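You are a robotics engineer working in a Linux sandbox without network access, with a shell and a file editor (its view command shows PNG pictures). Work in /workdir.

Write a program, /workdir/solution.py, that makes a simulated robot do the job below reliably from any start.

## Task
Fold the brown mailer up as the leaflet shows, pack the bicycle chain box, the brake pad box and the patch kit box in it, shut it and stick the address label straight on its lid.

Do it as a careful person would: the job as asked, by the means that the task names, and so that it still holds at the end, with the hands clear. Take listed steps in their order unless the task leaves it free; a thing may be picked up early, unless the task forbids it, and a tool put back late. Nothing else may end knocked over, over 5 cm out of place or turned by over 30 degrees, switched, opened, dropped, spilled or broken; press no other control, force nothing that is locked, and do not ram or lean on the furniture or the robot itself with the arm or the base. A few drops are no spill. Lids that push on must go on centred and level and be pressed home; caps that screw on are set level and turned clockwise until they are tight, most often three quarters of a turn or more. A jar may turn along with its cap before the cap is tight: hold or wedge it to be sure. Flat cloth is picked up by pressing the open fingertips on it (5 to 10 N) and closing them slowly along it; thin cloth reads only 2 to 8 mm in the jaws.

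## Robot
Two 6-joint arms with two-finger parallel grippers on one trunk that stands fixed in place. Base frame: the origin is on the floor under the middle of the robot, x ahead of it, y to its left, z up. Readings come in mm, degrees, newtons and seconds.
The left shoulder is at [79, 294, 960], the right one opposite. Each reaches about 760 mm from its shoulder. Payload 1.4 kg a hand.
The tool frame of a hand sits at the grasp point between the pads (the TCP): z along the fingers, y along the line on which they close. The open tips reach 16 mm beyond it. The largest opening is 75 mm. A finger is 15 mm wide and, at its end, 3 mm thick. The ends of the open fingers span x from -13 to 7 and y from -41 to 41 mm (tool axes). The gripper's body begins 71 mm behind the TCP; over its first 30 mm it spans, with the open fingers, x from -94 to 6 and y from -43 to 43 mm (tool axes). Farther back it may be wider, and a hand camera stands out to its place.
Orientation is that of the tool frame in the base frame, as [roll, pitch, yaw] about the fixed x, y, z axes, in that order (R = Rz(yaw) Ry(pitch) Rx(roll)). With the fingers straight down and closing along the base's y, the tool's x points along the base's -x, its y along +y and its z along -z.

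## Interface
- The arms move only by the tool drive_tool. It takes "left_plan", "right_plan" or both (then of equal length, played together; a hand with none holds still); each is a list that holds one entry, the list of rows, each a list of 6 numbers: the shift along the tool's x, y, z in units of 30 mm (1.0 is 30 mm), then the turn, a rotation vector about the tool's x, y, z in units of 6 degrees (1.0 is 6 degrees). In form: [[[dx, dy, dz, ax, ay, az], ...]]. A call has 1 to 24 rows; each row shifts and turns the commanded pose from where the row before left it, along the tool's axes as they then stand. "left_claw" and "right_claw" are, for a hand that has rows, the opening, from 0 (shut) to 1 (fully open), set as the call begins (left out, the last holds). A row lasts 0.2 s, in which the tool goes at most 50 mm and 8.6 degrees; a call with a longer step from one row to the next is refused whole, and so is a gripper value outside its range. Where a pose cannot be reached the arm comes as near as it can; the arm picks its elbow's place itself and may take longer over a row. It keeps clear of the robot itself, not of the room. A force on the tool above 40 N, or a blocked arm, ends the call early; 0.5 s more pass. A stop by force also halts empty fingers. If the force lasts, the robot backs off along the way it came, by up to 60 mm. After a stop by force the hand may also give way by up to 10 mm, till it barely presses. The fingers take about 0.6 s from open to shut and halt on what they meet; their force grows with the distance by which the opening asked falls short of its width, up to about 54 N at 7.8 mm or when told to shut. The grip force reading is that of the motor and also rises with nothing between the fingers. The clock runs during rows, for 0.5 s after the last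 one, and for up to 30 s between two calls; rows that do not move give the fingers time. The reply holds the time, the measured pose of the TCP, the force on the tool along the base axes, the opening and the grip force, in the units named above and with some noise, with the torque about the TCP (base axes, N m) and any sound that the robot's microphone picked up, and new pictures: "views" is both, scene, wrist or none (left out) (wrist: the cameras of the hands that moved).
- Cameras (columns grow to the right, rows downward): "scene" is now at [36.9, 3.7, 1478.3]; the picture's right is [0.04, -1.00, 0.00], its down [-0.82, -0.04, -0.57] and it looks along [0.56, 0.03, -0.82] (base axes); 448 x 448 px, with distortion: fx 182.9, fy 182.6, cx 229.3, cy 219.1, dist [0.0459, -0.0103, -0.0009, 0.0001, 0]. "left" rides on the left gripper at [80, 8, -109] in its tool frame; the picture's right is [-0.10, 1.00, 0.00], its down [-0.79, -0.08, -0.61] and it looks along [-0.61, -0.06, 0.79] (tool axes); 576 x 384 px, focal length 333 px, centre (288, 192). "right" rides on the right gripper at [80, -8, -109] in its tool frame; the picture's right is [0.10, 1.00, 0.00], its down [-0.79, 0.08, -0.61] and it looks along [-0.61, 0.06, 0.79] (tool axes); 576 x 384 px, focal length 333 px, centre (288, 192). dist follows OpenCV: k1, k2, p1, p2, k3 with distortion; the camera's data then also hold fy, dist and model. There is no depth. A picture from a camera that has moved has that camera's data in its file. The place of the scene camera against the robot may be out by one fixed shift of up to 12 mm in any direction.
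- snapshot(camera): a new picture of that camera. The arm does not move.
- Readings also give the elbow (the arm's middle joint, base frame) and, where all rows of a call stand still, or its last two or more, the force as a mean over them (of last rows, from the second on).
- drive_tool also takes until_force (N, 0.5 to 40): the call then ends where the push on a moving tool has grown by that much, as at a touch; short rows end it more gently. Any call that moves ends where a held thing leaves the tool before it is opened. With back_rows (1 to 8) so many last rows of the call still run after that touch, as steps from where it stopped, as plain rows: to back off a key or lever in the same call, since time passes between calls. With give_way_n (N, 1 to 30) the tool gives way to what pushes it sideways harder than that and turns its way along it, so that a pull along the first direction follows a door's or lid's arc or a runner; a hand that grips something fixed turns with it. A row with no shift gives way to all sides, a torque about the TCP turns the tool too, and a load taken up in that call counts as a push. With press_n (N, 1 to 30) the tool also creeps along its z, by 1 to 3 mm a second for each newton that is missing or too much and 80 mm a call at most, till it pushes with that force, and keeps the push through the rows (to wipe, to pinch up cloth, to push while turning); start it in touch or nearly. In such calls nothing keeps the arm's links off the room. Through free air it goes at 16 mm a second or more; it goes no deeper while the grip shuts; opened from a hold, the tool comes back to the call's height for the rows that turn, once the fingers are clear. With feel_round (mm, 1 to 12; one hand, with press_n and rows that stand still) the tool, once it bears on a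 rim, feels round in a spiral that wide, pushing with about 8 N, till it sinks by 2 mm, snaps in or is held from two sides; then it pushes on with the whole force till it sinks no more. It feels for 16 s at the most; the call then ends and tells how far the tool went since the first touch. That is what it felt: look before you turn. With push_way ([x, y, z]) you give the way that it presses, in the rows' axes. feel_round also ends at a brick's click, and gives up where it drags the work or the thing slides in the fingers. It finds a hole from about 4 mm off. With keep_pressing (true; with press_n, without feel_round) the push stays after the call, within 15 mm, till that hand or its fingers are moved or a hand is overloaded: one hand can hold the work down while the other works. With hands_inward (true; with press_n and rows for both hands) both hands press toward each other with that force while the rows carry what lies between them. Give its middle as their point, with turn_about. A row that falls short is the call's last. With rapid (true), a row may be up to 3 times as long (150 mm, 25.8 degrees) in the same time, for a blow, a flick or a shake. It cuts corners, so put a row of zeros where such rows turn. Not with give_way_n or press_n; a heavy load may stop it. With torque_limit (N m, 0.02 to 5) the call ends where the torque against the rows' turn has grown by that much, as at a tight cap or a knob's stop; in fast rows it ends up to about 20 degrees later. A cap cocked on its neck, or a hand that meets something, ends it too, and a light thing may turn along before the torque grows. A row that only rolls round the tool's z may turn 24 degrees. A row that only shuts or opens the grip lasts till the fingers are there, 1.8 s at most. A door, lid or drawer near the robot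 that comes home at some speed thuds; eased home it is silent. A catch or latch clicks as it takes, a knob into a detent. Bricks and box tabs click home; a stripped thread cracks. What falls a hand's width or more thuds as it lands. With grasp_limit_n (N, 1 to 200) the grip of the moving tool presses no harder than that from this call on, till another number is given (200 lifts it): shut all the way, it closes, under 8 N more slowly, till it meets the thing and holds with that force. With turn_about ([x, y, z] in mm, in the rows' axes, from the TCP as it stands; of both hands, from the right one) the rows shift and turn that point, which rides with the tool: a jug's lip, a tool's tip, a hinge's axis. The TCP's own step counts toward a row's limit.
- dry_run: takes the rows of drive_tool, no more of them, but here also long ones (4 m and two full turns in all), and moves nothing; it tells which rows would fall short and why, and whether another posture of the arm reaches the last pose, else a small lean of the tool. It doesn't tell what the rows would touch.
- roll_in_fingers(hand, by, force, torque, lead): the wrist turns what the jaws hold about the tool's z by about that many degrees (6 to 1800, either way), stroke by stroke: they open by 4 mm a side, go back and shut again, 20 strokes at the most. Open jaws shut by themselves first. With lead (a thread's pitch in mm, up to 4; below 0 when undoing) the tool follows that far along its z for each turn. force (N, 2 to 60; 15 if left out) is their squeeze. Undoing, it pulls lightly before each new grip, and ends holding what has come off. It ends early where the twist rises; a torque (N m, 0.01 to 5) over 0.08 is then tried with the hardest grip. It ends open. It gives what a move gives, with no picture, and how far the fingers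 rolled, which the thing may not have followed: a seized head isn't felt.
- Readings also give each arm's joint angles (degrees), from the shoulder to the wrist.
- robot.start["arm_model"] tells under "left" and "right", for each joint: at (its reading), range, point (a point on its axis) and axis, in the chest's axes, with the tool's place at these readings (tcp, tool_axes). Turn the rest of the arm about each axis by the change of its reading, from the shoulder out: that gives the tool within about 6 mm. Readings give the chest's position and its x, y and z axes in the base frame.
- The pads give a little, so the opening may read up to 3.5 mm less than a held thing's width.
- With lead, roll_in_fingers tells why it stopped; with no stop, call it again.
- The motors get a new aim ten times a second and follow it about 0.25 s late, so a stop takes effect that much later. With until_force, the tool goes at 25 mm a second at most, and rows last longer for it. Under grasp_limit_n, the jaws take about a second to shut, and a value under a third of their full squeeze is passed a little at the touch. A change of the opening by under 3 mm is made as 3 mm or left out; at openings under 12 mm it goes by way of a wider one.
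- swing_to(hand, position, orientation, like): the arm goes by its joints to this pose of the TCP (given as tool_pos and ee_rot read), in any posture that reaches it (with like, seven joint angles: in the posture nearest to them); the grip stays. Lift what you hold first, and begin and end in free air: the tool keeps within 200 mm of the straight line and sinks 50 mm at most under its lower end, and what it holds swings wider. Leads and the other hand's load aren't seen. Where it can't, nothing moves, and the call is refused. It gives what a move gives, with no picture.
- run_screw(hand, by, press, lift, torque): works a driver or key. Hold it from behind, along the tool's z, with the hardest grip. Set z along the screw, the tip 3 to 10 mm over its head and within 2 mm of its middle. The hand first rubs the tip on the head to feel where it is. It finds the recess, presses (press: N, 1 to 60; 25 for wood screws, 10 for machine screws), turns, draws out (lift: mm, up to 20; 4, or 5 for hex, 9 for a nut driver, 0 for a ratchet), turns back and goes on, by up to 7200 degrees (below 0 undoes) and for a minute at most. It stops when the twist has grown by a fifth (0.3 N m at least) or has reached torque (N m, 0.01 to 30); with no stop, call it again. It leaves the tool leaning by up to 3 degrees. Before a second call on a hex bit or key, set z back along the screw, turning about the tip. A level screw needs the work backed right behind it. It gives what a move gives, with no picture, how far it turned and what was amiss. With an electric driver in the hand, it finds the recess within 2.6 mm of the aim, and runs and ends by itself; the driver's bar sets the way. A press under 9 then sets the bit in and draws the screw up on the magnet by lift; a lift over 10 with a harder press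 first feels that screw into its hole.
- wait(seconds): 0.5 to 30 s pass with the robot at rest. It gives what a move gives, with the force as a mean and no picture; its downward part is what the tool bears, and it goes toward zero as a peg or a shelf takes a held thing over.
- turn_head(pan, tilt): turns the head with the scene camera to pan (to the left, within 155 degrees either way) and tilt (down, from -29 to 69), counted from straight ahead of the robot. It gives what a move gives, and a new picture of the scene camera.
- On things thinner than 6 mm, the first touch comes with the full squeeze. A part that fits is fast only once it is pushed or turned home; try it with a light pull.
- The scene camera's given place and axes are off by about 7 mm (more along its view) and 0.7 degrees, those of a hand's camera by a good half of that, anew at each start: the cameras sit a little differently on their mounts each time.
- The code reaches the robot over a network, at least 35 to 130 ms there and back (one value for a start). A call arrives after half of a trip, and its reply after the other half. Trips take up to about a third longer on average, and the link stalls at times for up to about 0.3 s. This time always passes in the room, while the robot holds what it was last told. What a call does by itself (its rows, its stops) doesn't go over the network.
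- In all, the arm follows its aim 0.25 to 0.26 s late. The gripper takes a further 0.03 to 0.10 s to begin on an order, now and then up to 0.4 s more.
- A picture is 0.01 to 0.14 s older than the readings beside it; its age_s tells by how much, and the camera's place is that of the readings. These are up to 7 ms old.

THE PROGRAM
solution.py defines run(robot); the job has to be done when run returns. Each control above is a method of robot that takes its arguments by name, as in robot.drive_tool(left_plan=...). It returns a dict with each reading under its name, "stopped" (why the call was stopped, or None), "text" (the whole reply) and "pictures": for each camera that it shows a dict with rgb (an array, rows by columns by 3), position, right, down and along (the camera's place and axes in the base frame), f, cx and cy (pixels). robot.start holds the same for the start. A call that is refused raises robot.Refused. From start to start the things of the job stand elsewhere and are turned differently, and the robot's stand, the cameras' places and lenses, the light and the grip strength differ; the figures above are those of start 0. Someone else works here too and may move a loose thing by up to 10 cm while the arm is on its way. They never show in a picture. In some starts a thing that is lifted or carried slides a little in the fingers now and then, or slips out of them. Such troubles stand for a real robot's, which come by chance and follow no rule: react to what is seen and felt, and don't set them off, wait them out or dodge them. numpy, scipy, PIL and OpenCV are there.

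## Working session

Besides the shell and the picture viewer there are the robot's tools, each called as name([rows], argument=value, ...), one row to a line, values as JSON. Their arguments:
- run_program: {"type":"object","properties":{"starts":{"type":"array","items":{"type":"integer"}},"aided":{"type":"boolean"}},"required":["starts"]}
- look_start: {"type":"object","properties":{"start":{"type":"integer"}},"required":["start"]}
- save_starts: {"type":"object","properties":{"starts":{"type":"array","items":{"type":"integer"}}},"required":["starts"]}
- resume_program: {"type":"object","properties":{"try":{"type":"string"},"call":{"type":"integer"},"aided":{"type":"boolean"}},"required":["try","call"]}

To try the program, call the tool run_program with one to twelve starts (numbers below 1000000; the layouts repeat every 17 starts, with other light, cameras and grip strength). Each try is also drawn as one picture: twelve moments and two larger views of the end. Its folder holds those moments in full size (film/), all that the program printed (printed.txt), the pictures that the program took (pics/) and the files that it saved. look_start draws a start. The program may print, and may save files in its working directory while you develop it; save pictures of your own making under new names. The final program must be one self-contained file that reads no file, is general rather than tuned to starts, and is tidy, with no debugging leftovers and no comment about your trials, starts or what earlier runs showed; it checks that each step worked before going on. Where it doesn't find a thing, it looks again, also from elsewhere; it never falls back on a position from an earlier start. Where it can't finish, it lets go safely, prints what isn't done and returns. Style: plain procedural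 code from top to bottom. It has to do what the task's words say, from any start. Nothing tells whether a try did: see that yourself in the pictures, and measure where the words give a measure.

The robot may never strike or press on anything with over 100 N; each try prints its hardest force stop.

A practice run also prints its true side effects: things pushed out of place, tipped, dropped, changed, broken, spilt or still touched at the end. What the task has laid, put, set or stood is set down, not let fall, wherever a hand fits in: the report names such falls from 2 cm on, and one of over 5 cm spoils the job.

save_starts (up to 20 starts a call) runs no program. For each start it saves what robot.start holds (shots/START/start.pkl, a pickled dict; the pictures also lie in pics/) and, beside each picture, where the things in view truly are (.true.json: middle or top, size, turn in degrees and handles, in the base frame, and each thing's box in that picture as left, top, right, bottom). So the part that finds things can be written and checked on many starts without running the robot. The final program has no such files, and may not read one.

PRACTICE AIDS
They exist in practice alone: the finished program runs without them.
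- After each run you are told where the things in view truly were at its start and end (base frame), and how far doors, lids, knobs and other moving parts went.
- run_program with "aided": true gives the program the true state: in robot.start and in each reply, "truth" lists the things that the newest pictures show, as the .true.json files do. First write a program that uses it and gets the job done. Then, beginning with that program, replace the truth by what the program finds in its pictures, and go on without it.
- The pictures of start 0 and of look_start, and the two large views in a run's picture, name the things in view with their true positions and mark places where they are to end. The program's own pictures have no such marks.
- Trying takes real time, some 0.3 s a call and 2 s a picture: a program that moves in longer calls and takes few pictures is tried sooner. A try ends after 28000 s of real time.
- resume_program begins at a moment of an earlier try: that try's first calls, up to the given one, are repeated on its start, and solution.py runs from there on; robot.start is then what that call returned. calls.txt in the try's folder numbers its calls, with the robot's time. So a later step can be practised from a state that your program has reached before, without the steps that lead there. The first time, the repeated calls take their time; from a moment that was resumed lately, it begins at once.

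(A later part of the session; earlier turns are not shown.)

```bash
cd /workdir && ls && wc -l final/*.py dev/*.py
```

```text
__pycache__
build.sh
dev
final
last.sh
mk.sh
pics
runs
shots
solution.py
start0
tmp
   112 final/a_geometry.py
   189 final/b_vision.py
   164 final/c_motion.py
   151 final/d_looking.py
   127 final/e_walls.py
    99 final/f_sides.py
    93 final/g_boxes.py
    63 final/h_lid.py
    25 final/i_label.py
    48 final/j_main.py
    48 dev/base.py
    16 dev/collect.py
   225 dev/core.py
    75 dev/dry.py
    29 dev/e1.py
    19 dev/e10.py
    32 dev/e11.py
    33 dev/e12.py
    20 dev/e13.py
    21 dev/e14.py
    16 dev/e15.py
    19 dev/e16.py
    19 dev/e17.py
     7 dev/e18.py
    18 dev/e19.py
    22 dev/e2.py
    17 dev/e20.py
    21 dev/e21.py
     8 dev/e22.py
     8 dev/e23.py
     5 dev/e24.py
     6 dev/e25.py
     5 dev/e26.py
     3 dev/e27.py
     8 dev/e28.py
    14 dev/e29.py
    19 dev/e3.py
     6 dev/e30.py
     8 dev/e31.py
     9 dev/e32.py
    11 dev/e33.py
    12 dev/e34.py
    11 dev/e35.py
     6 dev/e36.py
     8 dev/e37.py
     3 dev/e38.py
     5 dev/e39.py
    35 dev/e4.py
     3 dev/e40.py
     5 dev/e41.py
    12 dev/e42.py
    16 dev/e43.py
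    10 dev/e44.py
    27 dev/e5.py
    15 dev/e6.py
    30 dev/e7.py
    38 dev/e8.py
    28 dev/e9.py
     3 dev/f1.py
    51 dev/fake.py
    58 dev/hooks.py
    18 dev/kin.py
    22 dev/log.py
    23 dev/mailer.py
    19 dev/off.py
    98 dev/plan.py
    15 dev/sheet.py
    63 dev/skills.py
   282 dev/steps.py
    79 dev/vis.py
    18 dev/vt.py
  2851 total
```

```bash
cd /workdir && cat final/a_geometry.py final/c_motion.py
```

```text
"""Folds the brown mailer, packs the three boxes in it, shuts it and sticks the address label on its lid.

Lengths are in mm, angles in degrees and forces in N. A pose is a pair (position, rotation matrix) in the base frame.
The mailer's frame has its origin on the table under the middle of its floor, x to the right, y to the lid and z up.
Points given for one hand use that frame mirrored, so that x always runs out toward that hand's side.
"""
import math
import cv2
import numpy as np
from scipy.ndimage import map_coordinates
from scipy.optimize import least_squares
from scipy.sparse.csgraph import shortest_path
from scipy.spatial.distance import cdist
from scipy.spatial.transform import Rotation
#: Geometry
X, Y, Z = np.eye(3)
DOWN = np.diag([-1., 1, -1])
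TABLE = 750.
CARD = 3.
HANDS = ('left', 'right')
SIDE = {'left': 1, 'right': -1}
OTHER = {'left': 'right', 'right': 'left'}
def cos(a): return math.cos(math.radians(a))
def sin(a): return math.sin(math.radians(a))
def atan(y, x): return math.degrees(math.atan2(y, x))
def norm(v): return float(np.linalg.norm(v))
def unit(v): return np.asarray(v, float)/(norm(v)+1e-12)
def wrap(a, period=360): return (a+period/2) % period-period/2
def cross(a, b): return np.array([a[1]*b[2]-a[2]*b[1], a[2]*b[0]-a[0]*b[2], a[0]*b[1]-a[1]*b[0]])
def rot_x(a): return np.array([[1, 0, 0], [0, cos(a), -sin(a)], [0, sin(a), cos(a)]])
def rot_y(a): return np.array([[cos(a), 0, sin(a)], [0, 1, 0], [-sin(a), 0, cos(a)]])
def rot_z(a): return np.array([[cos(a), -sin(a), 0], [sin(a), cos(a), 0], [0, 0, 1]])
def turn(v):
    """The rotation matrix of a rotation vector in degrees."""
    return cv2.Rodrigues(np.radians(np.asarray(v, float)))[0]
def turn_of(R): return Rotation.from_matrix(R).as_rotvec(degrees=True)
def between(a, b, share): return a[0]+(b[0]-a[0])*share, a[1]@turn(turn_of(a[1].T@b[1])*share)
def moved(pose, shift): return pose[0]+shift, pose[1]
def backed(pose, distance):
    """The pose drawn back along its fingers."""
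    return pose[0]-distance*pose[1][:, 2], pose[1]
#: The arms
JOINT_POINTS = np.array([[60, 300, 919], [80, 300, 960], [80, 300, 1224], [20, 300, 1469], [20, 300, 1543], [20, 300, 1543.]])
JOINT_LOW = np.array([-148, -88, 2, -88, 2, -118.])
JOINT_HIGH = np.array([173, 118, 175, 88, 178, 118.])
JOINT_STIFFNESS = np.array([80, 80, 80, 10.5, 10.5, 10.5])
JOINT_STICTION = np.array([.2, .3, .2, .3, .3, .3])
TIP = np.array([0, 0, 16.])
def chain(hand, q):
    """The tool's pose, and a point on and the direction of each joint axis, for the joint angles q."""
    s = SIDE[hand]; R = np.eye(3); shift = np.zeros(3); points = []; axes = []
    for point, axis, angle in zip(JOINT_POINTS*[1, s, 1], (-s*Z, Y, Y, Y, -s*X, Y), q):
        points.append(R@point+shift); axes.append(R@axis); step = turn(axes[-1]*angle)
        R = step@R; shift = step@(shift-points[-1])+points[-1]
    return (R@[64, 133.7*s, 1543]+shift, R@rot_x(90*s)), np.array(points), np.array(axes)
def forward(hand, q): return chain(hand, q)[0]
def inverse(hand, pose):
    """The joint angles that reach a pose with the elbow up, or None."""
    p, R = pose; s = SIDE[hand]; wrist = p-166.3*R[:, 2]-44*R[:, 0]-[60, 300*s, 960]
    heading = atan(wrist[1], wrist[0]); fingers = rot_z(-heading)@R[:, 2]
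    side = math.degrees(math.acos(np.clip(-s*fingers[1], -1, 1))); pitch = (atan(fingers[0], fingers[2])+72) % 360-72
    out = norm(wrist[:2])-20-74*sin(pitch); up = wrist[2]-74*cos(pitch); upper = 264; fore = math.hypot(60, 245)
    bend = (out**2+up**2-upper**2-fore**2)/(2*upper*fore)
    if abs(bend) > 1: return None
    bend = math.degrees(math.acos(bend)); shoulder = atan(out, up)-atan(fore*sin(bend), upper+fore*cos(bend)); elbow = bend+atan(60, 245)
    rest = (rot_z(heading)@rot_y(pitch)@rot_x(s*(90-side))).T@R
    return np.array([-s*heading, shoulder, elbow, pitch-shoulder-elbow, side, -s*atan(rest[1, 0], rest[0, 0])])
def reach(hand, pose):
    """How many degrees a pose leaves to the nearest joint limit or to the straight arm; negative if out of reach."""
    q = inverse(hand, pose)
    return -99. if q is None else min(*(q-JOINT_LOW), *(JOINT_HIGH-q), (q[2]-14)/2)
def finger_points():
    points = []
    for z in (16, 8, 0, -10, -20, -31, -42, -62):
        heel = np.interp(-z, [-16, 0, 20, 33, 42], [-6, -19, -47, -70, -95]); thick = np.interp(-z, [-16, 42, 62], [3, 22, 25])
        points += [(x, y, z) for x in np.linspace(heel, 7, max(2, int((7-heel)/14))) for y in (0, thick)]
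    return np.array(points)
FINGER = finger_points()
PALM = np.array([(x, y, z) for x in np.linspace(-95, 8, 6) for y in np.linspace(-43, 43, 5) for z in (-62, -90)])
def arm_parts(hand, pose, width):
    """The arm as a list of convex parts from the fingers to the shoulder, each as points and a radius round them."""
    p, R = pose; along = np.linspace(0, 1, 8)[:, None]
    parts = [(FINGER*[1, s, 1]+[0, s*width/2, 0], 0) for s in (-1, 1)]
    parts += [(PALM, 0), ([-44, 0, -100]-90*along*Z, 29), (np.array([[20, 0, -112], [53, 0, -112], [86, 8*SIDE[hand], -118]]), 17)]
    parts = [(p+points@R.T, radius) for points, radius in parts]; q = inverse(hand, pose)
    if q is not None:
        _, joints, axes = chain(hand, q); motor = axes[4]*np.sign(axes[4]@cross(joints[4]-joints[3], axes[3]))
        parts.append((joints[4]+motor*(45+33*along[::7]), 36))
        parts += [(joints[i]+(joints[i+1]-joints[i])*along, radius) for i, radius in ((3, 38), (2, 38), (1, 45))]
    return parts
#: The mailer's panels: parent, a point on the crease, the crease's axis and the outline on the flat blank
def mirrored(outline): return [(-x, y) for x, y in outline[::-1]]
def symmetric(half): return half+mirrored(half)
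def panel_table():
    panels = {'floor': (None, None, None, symmetric([(88.4, -49.2), (88.4, 49.2)])), 'front': ('floor', (0, -49.2), -X, symmetric([(0.1, -93.8), (5, -95.2), (8.7, -99), (10, -104), (85, -104), (85, -49.2)])), 'back': ('floor', (0, 49.2), X, symmetric([(85, 49.2), (85, 104)])), 'lid': ('back', (0, 104), X, symmetric([(80, 104), (77, 107), (77, 199)])), 'tuck': ('lid', (0, 199), X, symmetric([(72.8, 199), (72.8, 226), (70.3, 236), (63.3, 244.3), (50, 248.2)]))}
    for hand in HANDS:
        for name, parent, outline in (('front ear', 'front', [(85, -102), (104.4, -101.2), (130, -86), (130, -56.2), (127.5, -52.7), (85, -52.7)]), ('back ear', 'back', [(85, 52.7), (127.5, 52.7), (130, 56.2), (130, 86), (104.4, 101.2), (85, 102)]), ('wing', 'lid', [(77, 107), (80.3, 107), (90.9, 110.1), (102.2, 117.5), (113.8, 132.1), (123.3, 147.6), (123.3, 176.5), (77, 192)]), ('outer', 'floor', [(88.4, -50.7), (143.6, -50.7), (143.6, 50.7), (88.4, 50.7)]), ('top', hand+' outer', [(143.6, -46.7), (150.3, -46.5), (150.3, 46.5), (143.6, 46.7)]), ('inner', hand+' top', [(150.3, -46.5), (203.8, -44), (203.8, 44), (150.3, 46.5)])):
            panels[hand+' '+name] = (parent, (-SIDE[hand]*outline[0][0], 0), SIDE[hand]*Y, mirrored(outline) if hand == 'left' else outline)
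    return panels
PANELS = panel_table()
NAMES = list(PANELS)
OUTLINES = [np.array([(x, y, 0.) for x, y in panel[3]]) for panel in PANELS.values()]
def panel_poses(place, angles):
    """Rotations and shifts that take each panel from the flat blank to the room.

    place is (x, y, yaw). angles holds each panel's fold; that of the floor is its tilt about the back crease."""
    level = rot_z(place[2]); tilted = level@rot_x(-angles['floor'])
    poses = {'floor': (tilted, np.array([place[0], place[1], TABLE+CARD/2])+(level-tilted)@(49.2*Y))}
    for name in NAMES[1:]:
        parent, point, axis, _ = PANELS[name]; R, t = poses[parent]; fold = turn(axis*(angles[name]+angles['floor']*(name == 'back'))); crease = np.array([*point, 0.])
        poses[name] = (R@fold, R@(crease-fold@crease)+t)
    return np.array([R for R, t in poses.values()]), np.array([t for R, t in poses.values()])
#: What the program knows, kept in S. A hand's errors are six joint offsets, a turn and a shift of its camera, and a shift of its arm
S = {}
BOXES = {'bicycle chain box': (2, (95, 45, 20)), 'brake pad box': (0, (70, 42, 18)), 'patch kit box': (1, (75, 38, 20))}
LABEL_SIZE = (85, 60, 0)
LABEL_HEIGHT = 825.5
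PARK = {hand: (np.array([230, 300.*SIDE[hand], 960]), rot_z(-30*SIDE[hand])@DOWN) for hand in HANDS}
def require(condition, trouble):
    if not condition: raise RuntimeError(trouble)
def joints_for(hand, pose):
    q = inverse(hand, pose); require(q is not None, 'the '+hand+' arm cannot reach there')
    return q
def read_pose(hand): return np.array(S['read'][hand+'_tool_pos'], float), Rotation.from_euler('xyz', S['read'][hand+'_ee_rot'], degrees=True).as_matrix()
def width_of(hand): return S['read'][hand+'_width']
def truly(hand, pose, error=None):
    """Where the hand truly is when it reads this pose."""
    error = S['error'][hand] if error is None else error; q = inverse(hand, pose)
    if q is None: q = np.delete(S['read'][hand+'_joint angles'], 2)
    return moved(forward(hand, q+error[:6]), error[12:])
def reading_for(hand, pose): return forward(hand, joints_for(hand, moved(pose, -S['error'][hand][12:]))-S['error'][hand][:6])
def pose_of(hand): return truly(hand, read_pose(hand))
def aim_of(hand): return truly(hand, S['command'][hand])
def tip_of(hand, tip=TIP):
    p, R = pose_of(hand)
    return p+R@tip
def with_tip(point, R, tip=TIP): return point-R@tip, R
#: Moving
def drive(commands, claw=None, **options):
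    """Sends the hands through lists of commanded poses, one for each row."""
    count = max(len(poses) for poses in commands.values())
    for first in range(0, count, 24):
        call = dict(options); ends = {}
        for hand, poses in commands.items():
            poses = [S['command'][hand]]+(poses+poses[-1:]*count)[first:min(count, first+24)]; ends[hand] = poses[-1]
            call[hand+'_plan'] = [[np.r_[R.T@(b-a)/30, turn_of(R.T@T)/6].tolist() for (a, R), (b, T) in zip(poses, poses[1:])]]
            if claw is not None and first == 0: call[hand+'_claw'] = float(np.clip(claw/75, 0, 1))
        S['read'] = S['robot'].drive_tool(**call); S['command'].update(ends); S['clicks'] += 'click' in S['read']['text']; stopped = S['read']['stopped']
        if stopped:
            S['command'].update({hand: read_pose(hand) for hand in commands})
            require('held thing' in stopped, 'the arm was stopped: '+stopped)
            return drive({hand: rows_through(hand, [truly(hand, poses[-1])], 6, 4) for hand, poses in commands.items()}, claw, **options) if first+24 >= count and count < 6 else None
def rows_through(hand, poses, step, twist):
    rows = []; last = aim_of(hand)
    for pose in poses:
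        count = math.ceil(max(norm(pose[0]-last[0])/step, norm(turn_of(last[1].T@pose[1]))/twist, 1e-6))
        rows += [reading_for(hand, between(last, pose, (i+1)/count)) for i in range(count)]; last = pose
    return rows
def go(hand, *poses, step=25., twist=7., rest=0, claw=None, **options):
    """Moves in straight lines through the poses; claw is the opening in mm."""
    rows = rows_through(hand, poses, step, twist)
    drive({hand: rows+rows[-1:]*rest}, claw, **options)
def grip(hand, claw, rows=2, **options): drive({hand: [S['command'][hand]]*rows}, claw, **options)
def pause(seconds): S['read'] = S['robot'].wait(seconds=seconds)
def settle(hand, pose):
    """Corrects the command until the soft arm rests at the pose."""
    for _ in range(3):
        p, R = pose_of(hand); aim = aim_of(hand)
        if norm(pose[0]-p) < .8: return
        go(hand, (aim[0]+pose[0]-p, pose[1]@R.T@aim[1]))
def sag(hand): return aim_of(hand)[0]-pose_of(hand)[0]
def pushing(hand, pose, force, tip=TIP):
    """The aim that makes the tip, resting at this pose, push with this force."""
    q = joints_for(hand, pose); _, points, axes = chain(hand, q)
    bend = np.degrees((axes*np.cross((pose[0]+pose[1]@tip-points)/1000, force)).sum(1)/JOINT_STIFFNESS)
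    return forward(hand, q+bend+JOINT_STICTION*np.tanh(bend/.2))
def lag(hand): return joints_for(hand, S['command'][hand])-joints_for(hand, read_pose(hand))
def track(hand, *poses, limit=16., **options):
    """Follows the poses one by one, leading each by the lag that the load causes, up to about limit newtons."""
    most = np.array([4, 6, 5, 16, 14, 8])
    for pose in poses:
        share = min(1, limit/(norm(S['read'][hand+'_wrist_force'])+1e-9))
        go(hand, forward(hand, joints_for(hand, pose)+np.clip(lag(hand)*share, -most, most)), **options)
def arrive(hand, pose, within=1.2, tries=5, **options):
    """Pushes on until the tip has reached the pose."""
    for _ in range(tries):
        if norm(tip_of(hand)-pose[0]-pose[1]@TIP) < within: return
        track(hand, pose, rest=1, **options)
def ease(hand, *poses, **options):
    """Goes through the poses while the lead fades."""
    lead = lag(hand)
    go(hand, *[forward(hand, joints_for(hand, pose)+lead*(1-(i+1)/len(poses))) for i, pose in enumerate(poses)], **options)
def relax(hand):
    """Takes the command back to where the hand is, so that it does not jump when it lets go."""
    go(hand, pose_of(hand), step=10, rest=1)
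def withdraw(hand, distance): go(hand, backed(aim_of(hand), distance))
#: Keeping clear of things. A block is a rotation, a middle and half its size
def block(place, size, base=TABLE, offset=0.):
    R = rot_z(place[2])
    return R, np.array([place[0], place[1], base+size[2]/2])+offset*R[:, 1], np.array(size)/2
def mailer_blocks():
    return [(R, R@(outline.max(0)+outline.min(0))/2+t, np.ptp(outline, axis=0)/2+Z*CARD/2) for R, t, outline in zip(*panel_poses(S['place'], S['angles']), OUTLINES)]
def fixed_blocks():
    """The table, the room beside and behind it, the robot's trunk and the label's dispenser."""
    front, right, left = S['table']
    blocks = [block((front+350, (left+right)/2, 0), (700, 950, 100), TABLE-100), block((front+580, (left+right)/2, 0), (200, 950, 400)), block((600, left+250, 0), (1200, 300, 280)), block((0, 0, 0), (160, 160, 1500), 0)]
    if 'label' in S['things']: blocks += [block(S['things']['label'], (124, 122, 77), offset=53), block(S['things']['label'], (85, 60, 4), LABEL_HEIGHT-2)]
    return blocks
def box_blocks(but=None): return [block(place, BOXES[name][1]) for name, place in S['things'].items() if name in BOXES and name != but]
def beads(hand, pose, width):
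    """The arm and what it carries as points and their radii."""
    parts = arm_parts(hand, pose, width)+[(pose[0]+S['load'][hand]@pose[1].T, 0)]
    return np.vstack([points for points, radius in parts]), np.concatenate([[radius]*len(points) for points, radius in parts])
def distance_to(blocks, points, radii=0):
    R, middle, half = map(np.array, zip(*blocks)); beyond = abs((points-middle[:, None])@R)-half[:, None]
    return (np.linalg.norm(beyond.clip(0), axis=2)+beyond.max(2).clip(None, 0)-radii).min()
def gap_between(a, b):
    """The room between two sets of beads, with a margin round the arms' links."""
    (points, radii), (others, other_radii) = a, b
    return (cdist(points, others)-(radii+13*(radii > 30))[:, None]-(other_radii+13*(other_radii > 30))).min()
def joint_path(hand, a, b, step, twist):
    """The poses after a on the way to b, with all joints turning evenly."""
    coarse = [forward(hand, a+(b-a)*share) for share in np.linspace(0, 1, 7)]
    count = math.ceil(6*max(max(norm(q[0]-p[0])/step, norm(turn_of(p[1].T@q[1]))/twist, 1e-3) for p, q in zip(coarse, coarse[1:])))
    return [forward(hand, a+(b-a)*(i+1)/count) for i in range(count)]
def route(hand, goal, width):
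    """Joint angles to pass on the way to the goal, chosen to keep clear of everything known."""
    blocks = fixed_blocks()+box_blocks()+(mailer_blocks() if S['place'] is not None else []); other = beads(OTHER[hand], pose_of(OTHER[hand]), width_of(OTHER[hand]))
    def cost(a, b):
        arms = [beads(hand, pose, width) for pose in joint_path(hand, a, b, 22, 9)]
        room = np.array([min(distance_to(blocks, *arm), gap_between(arm, other)+4) for arm in arms])
        return (1+np.exp((14-room.clip(-25))/4)).sum(), room.min()
    start = aim_of(hand); ends = [joints_for(hand, start), joints_for(hand, goal)]
    if cost(*ends)[1] > 18: return ends
    out = np.array([-50, 60*SIDE[hand], 50]); middle = between(start, goal, .5)
    vias = [via for pose in (start, goal) for via in (backed(pose, 60), moved(pose, 70*Z), moved(pose, out))]+[moved(middle, 110*Z), moved(middle, 2*out), PARK[hand]]
    nodes = ends+[inverse(hand, via) for via in vias if reach(hand, via) > 2]; costs = np.zeros((len(nodes), len(nodes)))
    for i, j in zip(*np.triu_indices(len(nodes), 1)): costs[i, j] = cost(nodes[i], nodes[j])[0]+2
    before = shortest_path(costs, directed=False, indices=1, return_predecessors=True)[1]; path = [0]
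    while path[-1] != 1: path.append(before[path[-1]])
    LOG('route', hand, path, min(cost(nodes[i], nodes[j])[1] for i, j in zip(path, path[1:])))
    return [nodes[i] for i in path]
def travel(hand, goal, claw=None):
    """Moves through free air to the goal, and sets the opening there."""
    nodes = route(hand, goal, width_of(hand)); rows = []
    for a, b in zip(nodes, nodes[1:]):
        rows += [reading_for(hand, pose) for pose in joint_path(hand, a, b, 36, 7.5)]; rows.append(rows[-1])
    drive({hand: rows})
    if claw is not None and abs(claw-width_of(hand)) > 1: grip(hand, claw, 3, grasp_limit_n=200)
def park(*hands):
    """Moves the hands out of the way, and makes sure that the robot holds the command that the program thinks it has."""
    for hand in hands:
        if norm(aim_of(hand)[0]-PARK[hand][0]) > 8: travel(hand, PARK[hand])
        if norm(sag(hand)) > 14 or norm(turn_of(pose_of(hand)[1].T@aim_of(hand)[1])) > 4:
            p, R = S['command'][hand]; LOG('resync', hand, sag(hand))
            S['read'] = S['robot'].swing_to(hand=hand, position=p.tolist(), orientation=Rotation.from_matrix(R).as_euler('xyz', degrees=True).tolist())
#: Poses in the mailer's frame, mirrored for the hand
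def axes_for(hand, place=None): return rot_z((S['place'] if place is None else place)[2])*[-SIDE[hand], 1, 1]
def way(hand, v): return axes_for(hand)@np.asarray(v, float)
def spot(hand, point): return np.array([*S['place'][:2], TABLE])+way(hand, point)
def put(hand, point, R, tip=TIP): return with_tip(spot(hand, point), R, tip)
def got(hand, tip=TIP): return (tip_of(hand, tip)-spot(hand, 0*Z))@axes_for(hand)
def facing(hand, fingers, camera):
    """The orientation with the fingers along one direction and the camera on the side of another."""
    z = unit(way(hand, fingers)); y = unit(cross(z, way(hand, camera)))
    return np.array([cross(y, z), y, z]).T
def leaning(hand, yaw, out=0., near=0.):
    """Fingers down, the camera to the front (yaw 0) or outward (yaw 90); then the hand leans outward and to the front."""
    lean = turn([near, out, 0])
    return facing(hand, lean@-Z, lean@[sin(yaw), -cos(yaw), 0])
def finger(hand, R, width, side):
    """The tip, in the tool's frame, of the finger that lies on this side."""
    return TIP+Y*np.sign(R[:, 1]@way(hand, side))*(width/2+1.7)
def nose(hand, R, ahead):
    """The part of the shut fingertips that is foremost in this direction."""
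    return TIP+[7, 3, 0]*np.tanh(3*way(hand, ahead)@R)
```

```bash
cd /workdir && cat final/b_vision.py
```

```text
#: Pictures. A view is a picture with the camera's true pose ('R', 'eye') and the maps made from it
CAMERA_MOUNT = {hand: (np.array([80, 8*SIDE[hand], -110.]), Rotation.from_matrix([[-.0975*SIDE[hand], -.7869, -.6093], [.9952, -.0771*SIDE[hand], -.0596*SIDE[hand]], [0, -.6122, .7907]]).as_matrix()) for hand in HANDS}
def project(view, points):
    """Pixel coordinates of points in the room."""
    local = (points-view['eye'])@view['R']; xy = local[..., :2]/np.maximum(local[..., 2:], 5.)
    if 'dist' in view:
        k1, k2, p1, p2, k3 = view['dist']; x = xy[..., 0]; y = xy[..., 1]; r2 = np.minimum(x*x+y*y, 4); gain = 1+r2*(k1+r2*(k2+r2*k3))
        xy = np.stack([x*gain+2*p1*x*y+p2*(r2+2*x*x), y*gain+p1*(r2+2*y*y)+2*p2*x*y], -1)
    return xy*[view['f'], view.get('fy', view['f'])]+[view['cx']-.5, view['cy']-.5]
def nudged(view, change):
    """The view with its camera turned about its own axes and shifted."""
    return dict(view, R=view['R']@turn(change[:3]), eye=view['eye']+change[3:])
def sample(image, pixels, order=1): return map_coordinates(image, [pixels[..., 1], pixels[..., 0]], order=order, cval=0)
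def paint(image, pixels, value): cv2.fillPoly(image, [np.rint(np.clip(pixels, -4000, 4000)*16).astype(np.int32)], value, cv2.LINE_8, 4)
def hull(pixels): return cv2.convexHull(pixels.astype(np.float32))[:, 0]
def make_view(picture, R, eye, parts):
    """Adds the camera's pose, a mask of what the arms leave free, and maps of brownness and shade to a picture."""
    view = dict(picture, R=R, eye=eye); rgb = cv2.GaussianBlur(picture['rgb'].astype(np.float32), (0, 0), .6); total = rgb.sum(2)+30
    free = np.ones(total.shape, np.float32); corners = np.array([(x, y, 0) for x in (-1, 1) for y in (-1, 1)])@R.T
    for points, radius in parts:
        ahead = points[(points-eye)@R[:, 2] > 20+radius]
        if len(ahead): paint(free, hull(project(view, (ahead[:, None]+corners*(radius+2.5)).reshape(-1, 3))), 0)
    brown = (rgb[..., 0]-rgb[..., 2]-2*np.maximum(rgb[..., 0]-2*rgb[..., 1]+rgb[..., 2]-.06*total, 0))/total
    grey = brown[(free > 0) & (total > 230) & (abs(brown) < .08)]; brown -= np.percentile(grey, 40) if len(grey) > 500 else 0
    card = np.clip((brown-.065)/.035, -1, 1); dark = (total < 150) & (cv2.dilate(card, np.ones((7, 7))) < 1)
    view.update(colour=rgb/total[..., None], open=free, free=free*~dark, brown=brown, card=card*free*~dark, shade=np.log(total))
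    return view
def edge_samples(spacing=7.):
    """Points along the panels' edges: the panel's number, the point, the edge's direction and its outward normal."""
    rows = []
    for number, outline in enumerate(OUTLINES):
        for a, b in zip(outline, np.roll(outline, -1, 0)):
            length = norm(b-a); along = unit(b-a)
            if length > 10: rows += [(number, *(a+s*along), *along, *cross(along, Z)) for s in np.linspace(3, length-3, max(2, int(length/spacing)))]
    rows = np.array(rows)
    return rows[:, 0].astype(int), rows[:, 1:4], rows[:, 4:7], rows[:, 7:]
def flat_map():
    """The number of the panel at each mm of the flat blank."""
    numbers = np.full((520, 520), -1, np.int32)
    for number, outline in enumerate(OUTLINES): paint(numbers, outline[:, :2]+260, number)
    return numbers
EDGE_PANEL, EDGE_POINT, EDGE_ALONG, EDGE_OUT = edge_samples()
FLAT_MAP = flat_map()
def cast(poses, eye, targets):
    """The first panel (or -1) on the ray to each target, and the share of the way at which it lies."""
    R, t = poses; origin = np.einsum('pij,pi->pj', R, eye-t)[:, None]; rays = (targets-eye)@R
    share = -origin[..., 2]/(rays[..., 2]+1e-9); cell = np.clip(origin[..., :2]+share[..., None]*rays[..., :2]+260.5, 0, 519).astype(int)
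    share = np.where((FLAT_MAP[cell[..., 1], cell[..., 0]] == np.arange(len(R))[:, None]) & (share > 0), share, np.inf)
    return np.where(np.isfinite(share.min(0)), share.argmin(0), -1), share.min(0)
def carried(poses, panels, points): return np.einsum('nij,nj->ni', poses[0][panels], points)+poses[1][panels]
def visible_edges(view, poses):
    """The edge samples that the camera sees: panel, flat point, pixel, normal in the picture, and whether the card ends there."""
    R = poses[0][EDGE_PANEL]; points = carried(poses, EDGE_PANEL, EDGE_POINT); rays = points-view['eye']; far = np.linalg.norm(rays, axis=1)
    outward = np.einsum('nij,nj->ni', R, EDGE_OUT); across = np.cross(np.einsum('nij,nj->ni', R, EDGE_ALONG), rays); sideways = np.linalg.norm(across, axis=1)
    across *= (np.sign((across*outward).sum(1))/(sideways+1e-9))[:, None]
    seen = (cast(poses, view['eye'], points-outward)[1] > 1-6/far) & (sideways > .3*far) & (rays@view['R'][:, 2] > 40)
    beyond, share = cast(poses, view['eye'], points+across*(2+2*far/view['f'])[:, None]); ends = beyond < 0
    seen &= ends | (abs((poses[0][beyond, :, 2]*R[:, :, 2]).sum(1)) < .85) | (abs(share-1)*far > 15)
    flat = EDGE_POINT+np.outer(ends*np.sign((across*R[:, :, 2]).sum(1)), Z*CARD/2); points = carried(poses, EDGE_PANEL, flat)
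    pixels = project(view, points); along = project(view, points+np.einsum('nij,nj->ni', R, EDGE_ALONG))-pixels; normals = along[:, ::-1]*[1, -1]
    normals *= (np.sign((normals*(project(view, points+across)-pixels)).sum(1))/(np.linalg.norm(normals, axis=1)+1e-9))[:, None]
    seen &= (sample(view['free'], pixels+3*normals, 0) > 0) & (sample(view['free'], pixels-3*normals, 0) > 0)
    return EDGE_PANEL[seen], flat[seen], pixels[seen], normals[seen], ends[seen]
def edge_strength(view, pixels, normals, ends, span):
    """How strong an edge is at each offset along the normals: the card's end by colour, a fold by shade."""
    offsets = np.arange(-span-3, span+3.1, .5); line = pixels[:, None]+normals[:, None]*offsets[:, None]
    brown = np.clip(sample(view['brown'], line), -.02, .26); shade = sample(view['shade'], line); free = sample(view['free'], line, 0)
    steps = abs(shade[:, 3:]-shade[:, :-3]); folds = (steps[:, 2:-7]+steps[:, 4:-5]+steps[:, 5:-4]+steps[:, 7:-2])/4
    strength = np.where(ends[:, None], (brown[:, 3:-9]-brown[:, 9:-3])/.12, folds/.14)
    return offsets[6:-6], strength*free[:, 2:-10]*free[:, 10:-2]
def silhouette(view, poses):
    image = np.zeros(view['card'].shape, np.uint8)
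    for R, t, outline in zip(*poses, OUTLINES): paint(image, project(view, outline@R.T+t), 1)
    return image
def likeness(views, place, angles, folds=True):
    """How well the mailer in this state explains the views, in square centimetres of card."""
    poses = panel_poses(place, angles); total = 0.
    for view in views:
        total += cv2.sumElems(view['card']*silhouette(view, poses))[0]*(norm(poses[1][0]-view['eye'])/view['f']/10)**2
        if folds and 'dist' not in view:
            _, _, pixels, normals, ends = visible_edges(view, poses); strength = edge_strength(view, pixels, normals, ends, 1.5)[1].max(1, initial=0)
            total += .6*(np.minimum(strength, 1)-.45).sum()
    return total
def search_place(views, place, angles, steps):
    """Climbs to the place at which the mailer's silhouette fits best."""
    place = np.array(place, float); best = likeness(views, place, angles, False)
    for step in steps:
        for _ in range(6):
            trials = [place+sign*step*way for way in (X, Y, .4*Z) for sign in (-1, 1)]; scores = [likeness(views, trial, angles, False) for trial in trials]
            if max(scores) <= best: break
            best = max(scores); place = trials[np.argmax(scores)]
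    return place
def search_angles(views, place, angles, expected, names, offsets):
    """Tries each named fold at the offsets from its angle and keeps the best, leaning to what is expected."""
    angles = dict(angles)
    for name in names:
        low, high = (0, 50) if name == 'floor' else (-30, 125); trials = [angles[name]]+[a for a in angles[name]+offsets if low <= a <= high]
        scores = [likeness(views, place, {**angles, name: a})-min(2.5, ((a-expected[name])/15)**2) for a in trials]
        angles[name] = trials[np.argmax(scores)]
    return angles
def fit_mailer(views, start, mean, covariance, spans):
    """Refines a state on the edges in the views. It holds the place, the fold angles and a change of each camera's pose.

    Returns the state, its covariance, the share of the visible outline that was found, and that outline's number of samples."""
    x = np.array(start, float); prior = np.linalg.inv(covariance)
    def misses(x):
        poses = panel_poses(x[:3], dict(zip(NAMES, x[3:20])))
        return np.concatenate([((project(nudged(view, change), carried(poses, panels, flat))-targets)*normals).sum(1) for view, change, (panels, flat, targets, normals) in zip(views, x[20:].reshape(-1, 6), matches)])
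    for span in spans:
        poses = panel_poses(x[:3], dict(zip(NAMES, x[3:20]))); matches = []; weights = []; outline = []
        for view, change in zip(views, x[20:].reshape(-1, 6)):
            panels, flat, pixels, normals, ends = visible_edges(nudged(view, change), poses); wide = 'dist' in view
            offsets, strength = edge_strength(view, pixels, normals, ends, max(2, span//2) if wide else span)
            best = (strength*(1-.4*(offsets/span)**2)).argmax(1); peak = strength[np.arange(len(best)), best]
            near = np.maximum(strength-.6*peak[:, None], 0)*(abs(offsets-offsets[best, None]) <= 1.5); offset = near@offsets/(near.sum(1)+1e-9)
            found = (peak > (.3 if wide else .45)) & (ends | (not wide))
            matches.append((panels[found], flat[found], (pixels+normals*offset[:, None])[found], normals[found]))
            weights.append(np.where(ends, .5, .15)[found]); outline.append((found & (abs(offset) < 2))[ends])
        miss = misses(x); slopes = np.stack([(misses(x+.01*e)-miss)/.01 for e in np.eye(len(x))], 1); step = 0*x
        for _ in range(6):
            weight = np.concatenate(weights)/(1+((miss+slopes@step)/(span/4))**2)
            covariance = np.linalg.inv(slopes.T@(slopes*weight[:, None])+prior); step = -covariance@(slopes.T@(weight*miss)+prior@(x-mean))
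        x = x+step
    outline = np.concatenate(outline)
    return x, covariance, outline.sum()/(len(outline)+5), len(outline)
def tip_corners(width): return np.array([[7.3, s*(width/2+2.2), 10.] for s in (-1, 1)])
def find_tips(picture, hand, width):
    """The pixels of the two fingertips' outer corners in a hand's own picture, or None."""
    grey = picture['rgb'].astype(np.float32).mean(2); eye, R = CAMERA_MOUNT[hand]; corners = []
    for side, (u, v) in zip((-1, 1), project(dict(picture, R=R, eye=eye), tip_corners(width)).astype(int)):
        window = cv2.resize(grey[v-30:v+50, u-45:u+45], None, fx=4, fy=4); light = np.median(window[:40]); dark = np.percentile(window[240:], 10)
        blobs = cv2.connectedComponents(cv2.morphologyEx((window < (light+dark)/2).astype(np.uint8), cv2.MORPH_OPEN, np.ones((9, 9))))[1]
        number = np.bincount(blobs[-1][blobs[-1] > 0], minlength=2).argmax(); finger = blobs == number; top = (finger.sum(1) >= 10).argmax()
        row = np.nonzero(finger[min(top+12, 319)])[0]
        if light < dark+60 or number == 0 or not 20 <= top <= 250 or not 18 < len(row) < 62: return None
        column = row[0] if side < 0 else row[-1]+1
        corners.append([u-45.5+column/4, v-30.5+(top+12)/4])
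    return np.array(corners)
def grid(xs, ys, z): return np.stack([*np.meshgrid(xs, ys, indexing='ij'), np.full((len(xs), len(ys)), z)], -1)
def table_edges(view):
    """x of the table's front edge and y of its right and left edges, from the scene view."""
    xs = np.arange(150, 460, 2.); shade = sample(view['shade'], project(view, grid(xs, np.arange(-200, 260, 10.), TABLE)))
    front = xs[4:-4][np.median(shade[8:]-shade[:-8], 1).argmax()]
    ys = np.arange(-720, 780, 4.); pixels = project(view, grid(front+np.arange(200, 460, 10.), ys, TABLE)); shade = sample(view['shade'], pixels)
    free = sample(view['open'], pixels, 0); steps = ((shade[:, 4:]-shade[:, :-4]).clip(-.4, .4)*free[:, 4:]*free[:, :-4]).mean(0); ys = ys[2:-2]; width = 238
    right = ys[(steps[:-width]-steps[width:]).argmax()]
    return np.array([front, right, right+950])
def tint(view, channel):
    """How much one colour stands out from the other two, from 0 to 1."""
    colour = view['colour']; others = np.delete(colour, channel, 2)
    return np.clip((colour[..., channel]-others.max(2)-(channel == 0)*(others[..., 0]-others[..., 1]).clip(0)*1.5-.03)/.1, 0, 1)*(view['shade'] > 4.4)
def rectangle(size, count=10):
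    """Points on the sides of a rectangle about the origin, and their outward normals."""
    along = np.linspace(-.45, .45, count)[:, None]; sides = ((X, Y), (-X, Y), (Y, X), (-Y, X))
    return np.vstack([(out/2+along*way)*[size[0], size[1], 0] for out, way in sides]), np.repeat([out for out, way in sides], count, 0)
def fit_block(view, guess, size, base, contrast):
    """Searches round a guess for a block that stands at the height base. Returns its place and the share of its outline found."""
    points, normals = rectangle(size); place = np.array([*guess[:2], 0.]); pixel = norm([*guess[:2], base]-view['eye'])/view['f']
    for step, turns, gap in ((6, np.arange(0, 180, 10), 6), (2, np.arange(-12, 13, 3), 3), (.7, np.arange(-4, 5), 1.5)):
        shifts = np.arange(-4, 5)*step; gap = max(gap, 1.3*pixel); trials = place+np.stack(np.meshgrid(shifts, shifts, turns), -1).reshape(-1, 3)
        R = Rotation.from_euler('z', trials[:, 2:], degrees=True).as_matrix().transpose(0, 2, 1); rim = points@R+(trials*[1, 1, 0])[:, None]; out = normals@R
        rim[..., 2] = base+size[2]*(((view['eye']-rim)*out).sum(2) < 0); inner = project(view, rim-gap*out); outer = project(view, rim+gap*out)
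        seen = sample(view['open'], inner, 0)*sample(view['open'], outer, 0); scores = (contrast(inner, outer)*seen).sum(1)/(.6*seen.sum(1)+.4*len(points)); best = trials[scores.argmax()]
        weights = np.exp((scores-scores.max())/.02)*(abs(trials-best) <= [2*step, 2*step, 10]).all(1); place = weights@trials/weights.sum()
    return place, scores.max()
def peaks_of(values, points, width):
    """The three points round which a square of this many samples holds the most."""
    values = cv2.blur(values.astype(np.float32), (width, width)); peaks = []
    while len(peaks) < 3 and values.max() > .03:
        distance = np.linalg.norm(points-points.reshape(-1, 3)[values.argmax()], axis=2)
        peaks.append(points[(values > .8*values.max()) & (distance < 50)].mean(0)); values[distance < 90] = 0
    return peaks
def best_of(fits): return max(fits, key=lambda fit: fit[1], default=(None, 0))
def spot_box(view, channel, size, base, points):
    """A coloured box among the points: its place and the share of its outline found."""
    colour = tint(view, channel)*view['open']
    def contrast(inner, outer):
        coloured = sample(colour, inner); beside = sample(colour, outer); white = (sample(view['shade'], inner)-sample(view['shade'], outer))/.15
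        return np.maximum(coloured, white.clip(0, .9)*(sample(view['brown'], inner) < .05))-beside
    return best_of(fit_block(view, peak, size, base, contrast) for peak in peaks_of(sample(colour, project(view, points)), points, 14))
def spot_label(view, size, points):
    """The white label on its dark dispenser among the points: its place and the share of its outline found."""
    pixels = project(view, points); shade = sample(view['shade'], pixels); free = sample(view['open'], pixels, 0)
    if free.sum() < 100: return None, 0
    level = np.percentile(shade[free > 0], 70); dark = cv2.blur((shade < level-.45)*free, (40, 40))
    white = (shade > level-.05)*free*(sample(view['brown'], pixels) < .06)*np.minimum(dark*3, 1)
    def contrast(inner, outer): return ((sample(view['shade'], inner)-sample(view['shade'], outer))/.5).clip(-1, 1)
    near = cv2.blur(white.astype(np.float32), (14, 14))*(1-cv2.blur((shade > level-.2)*1., (34, 34)))
    return best_of(fit_block(view, peak, size, points[0, 0, 2], contrast) for peak in peaks_of(near, points, 3))
```

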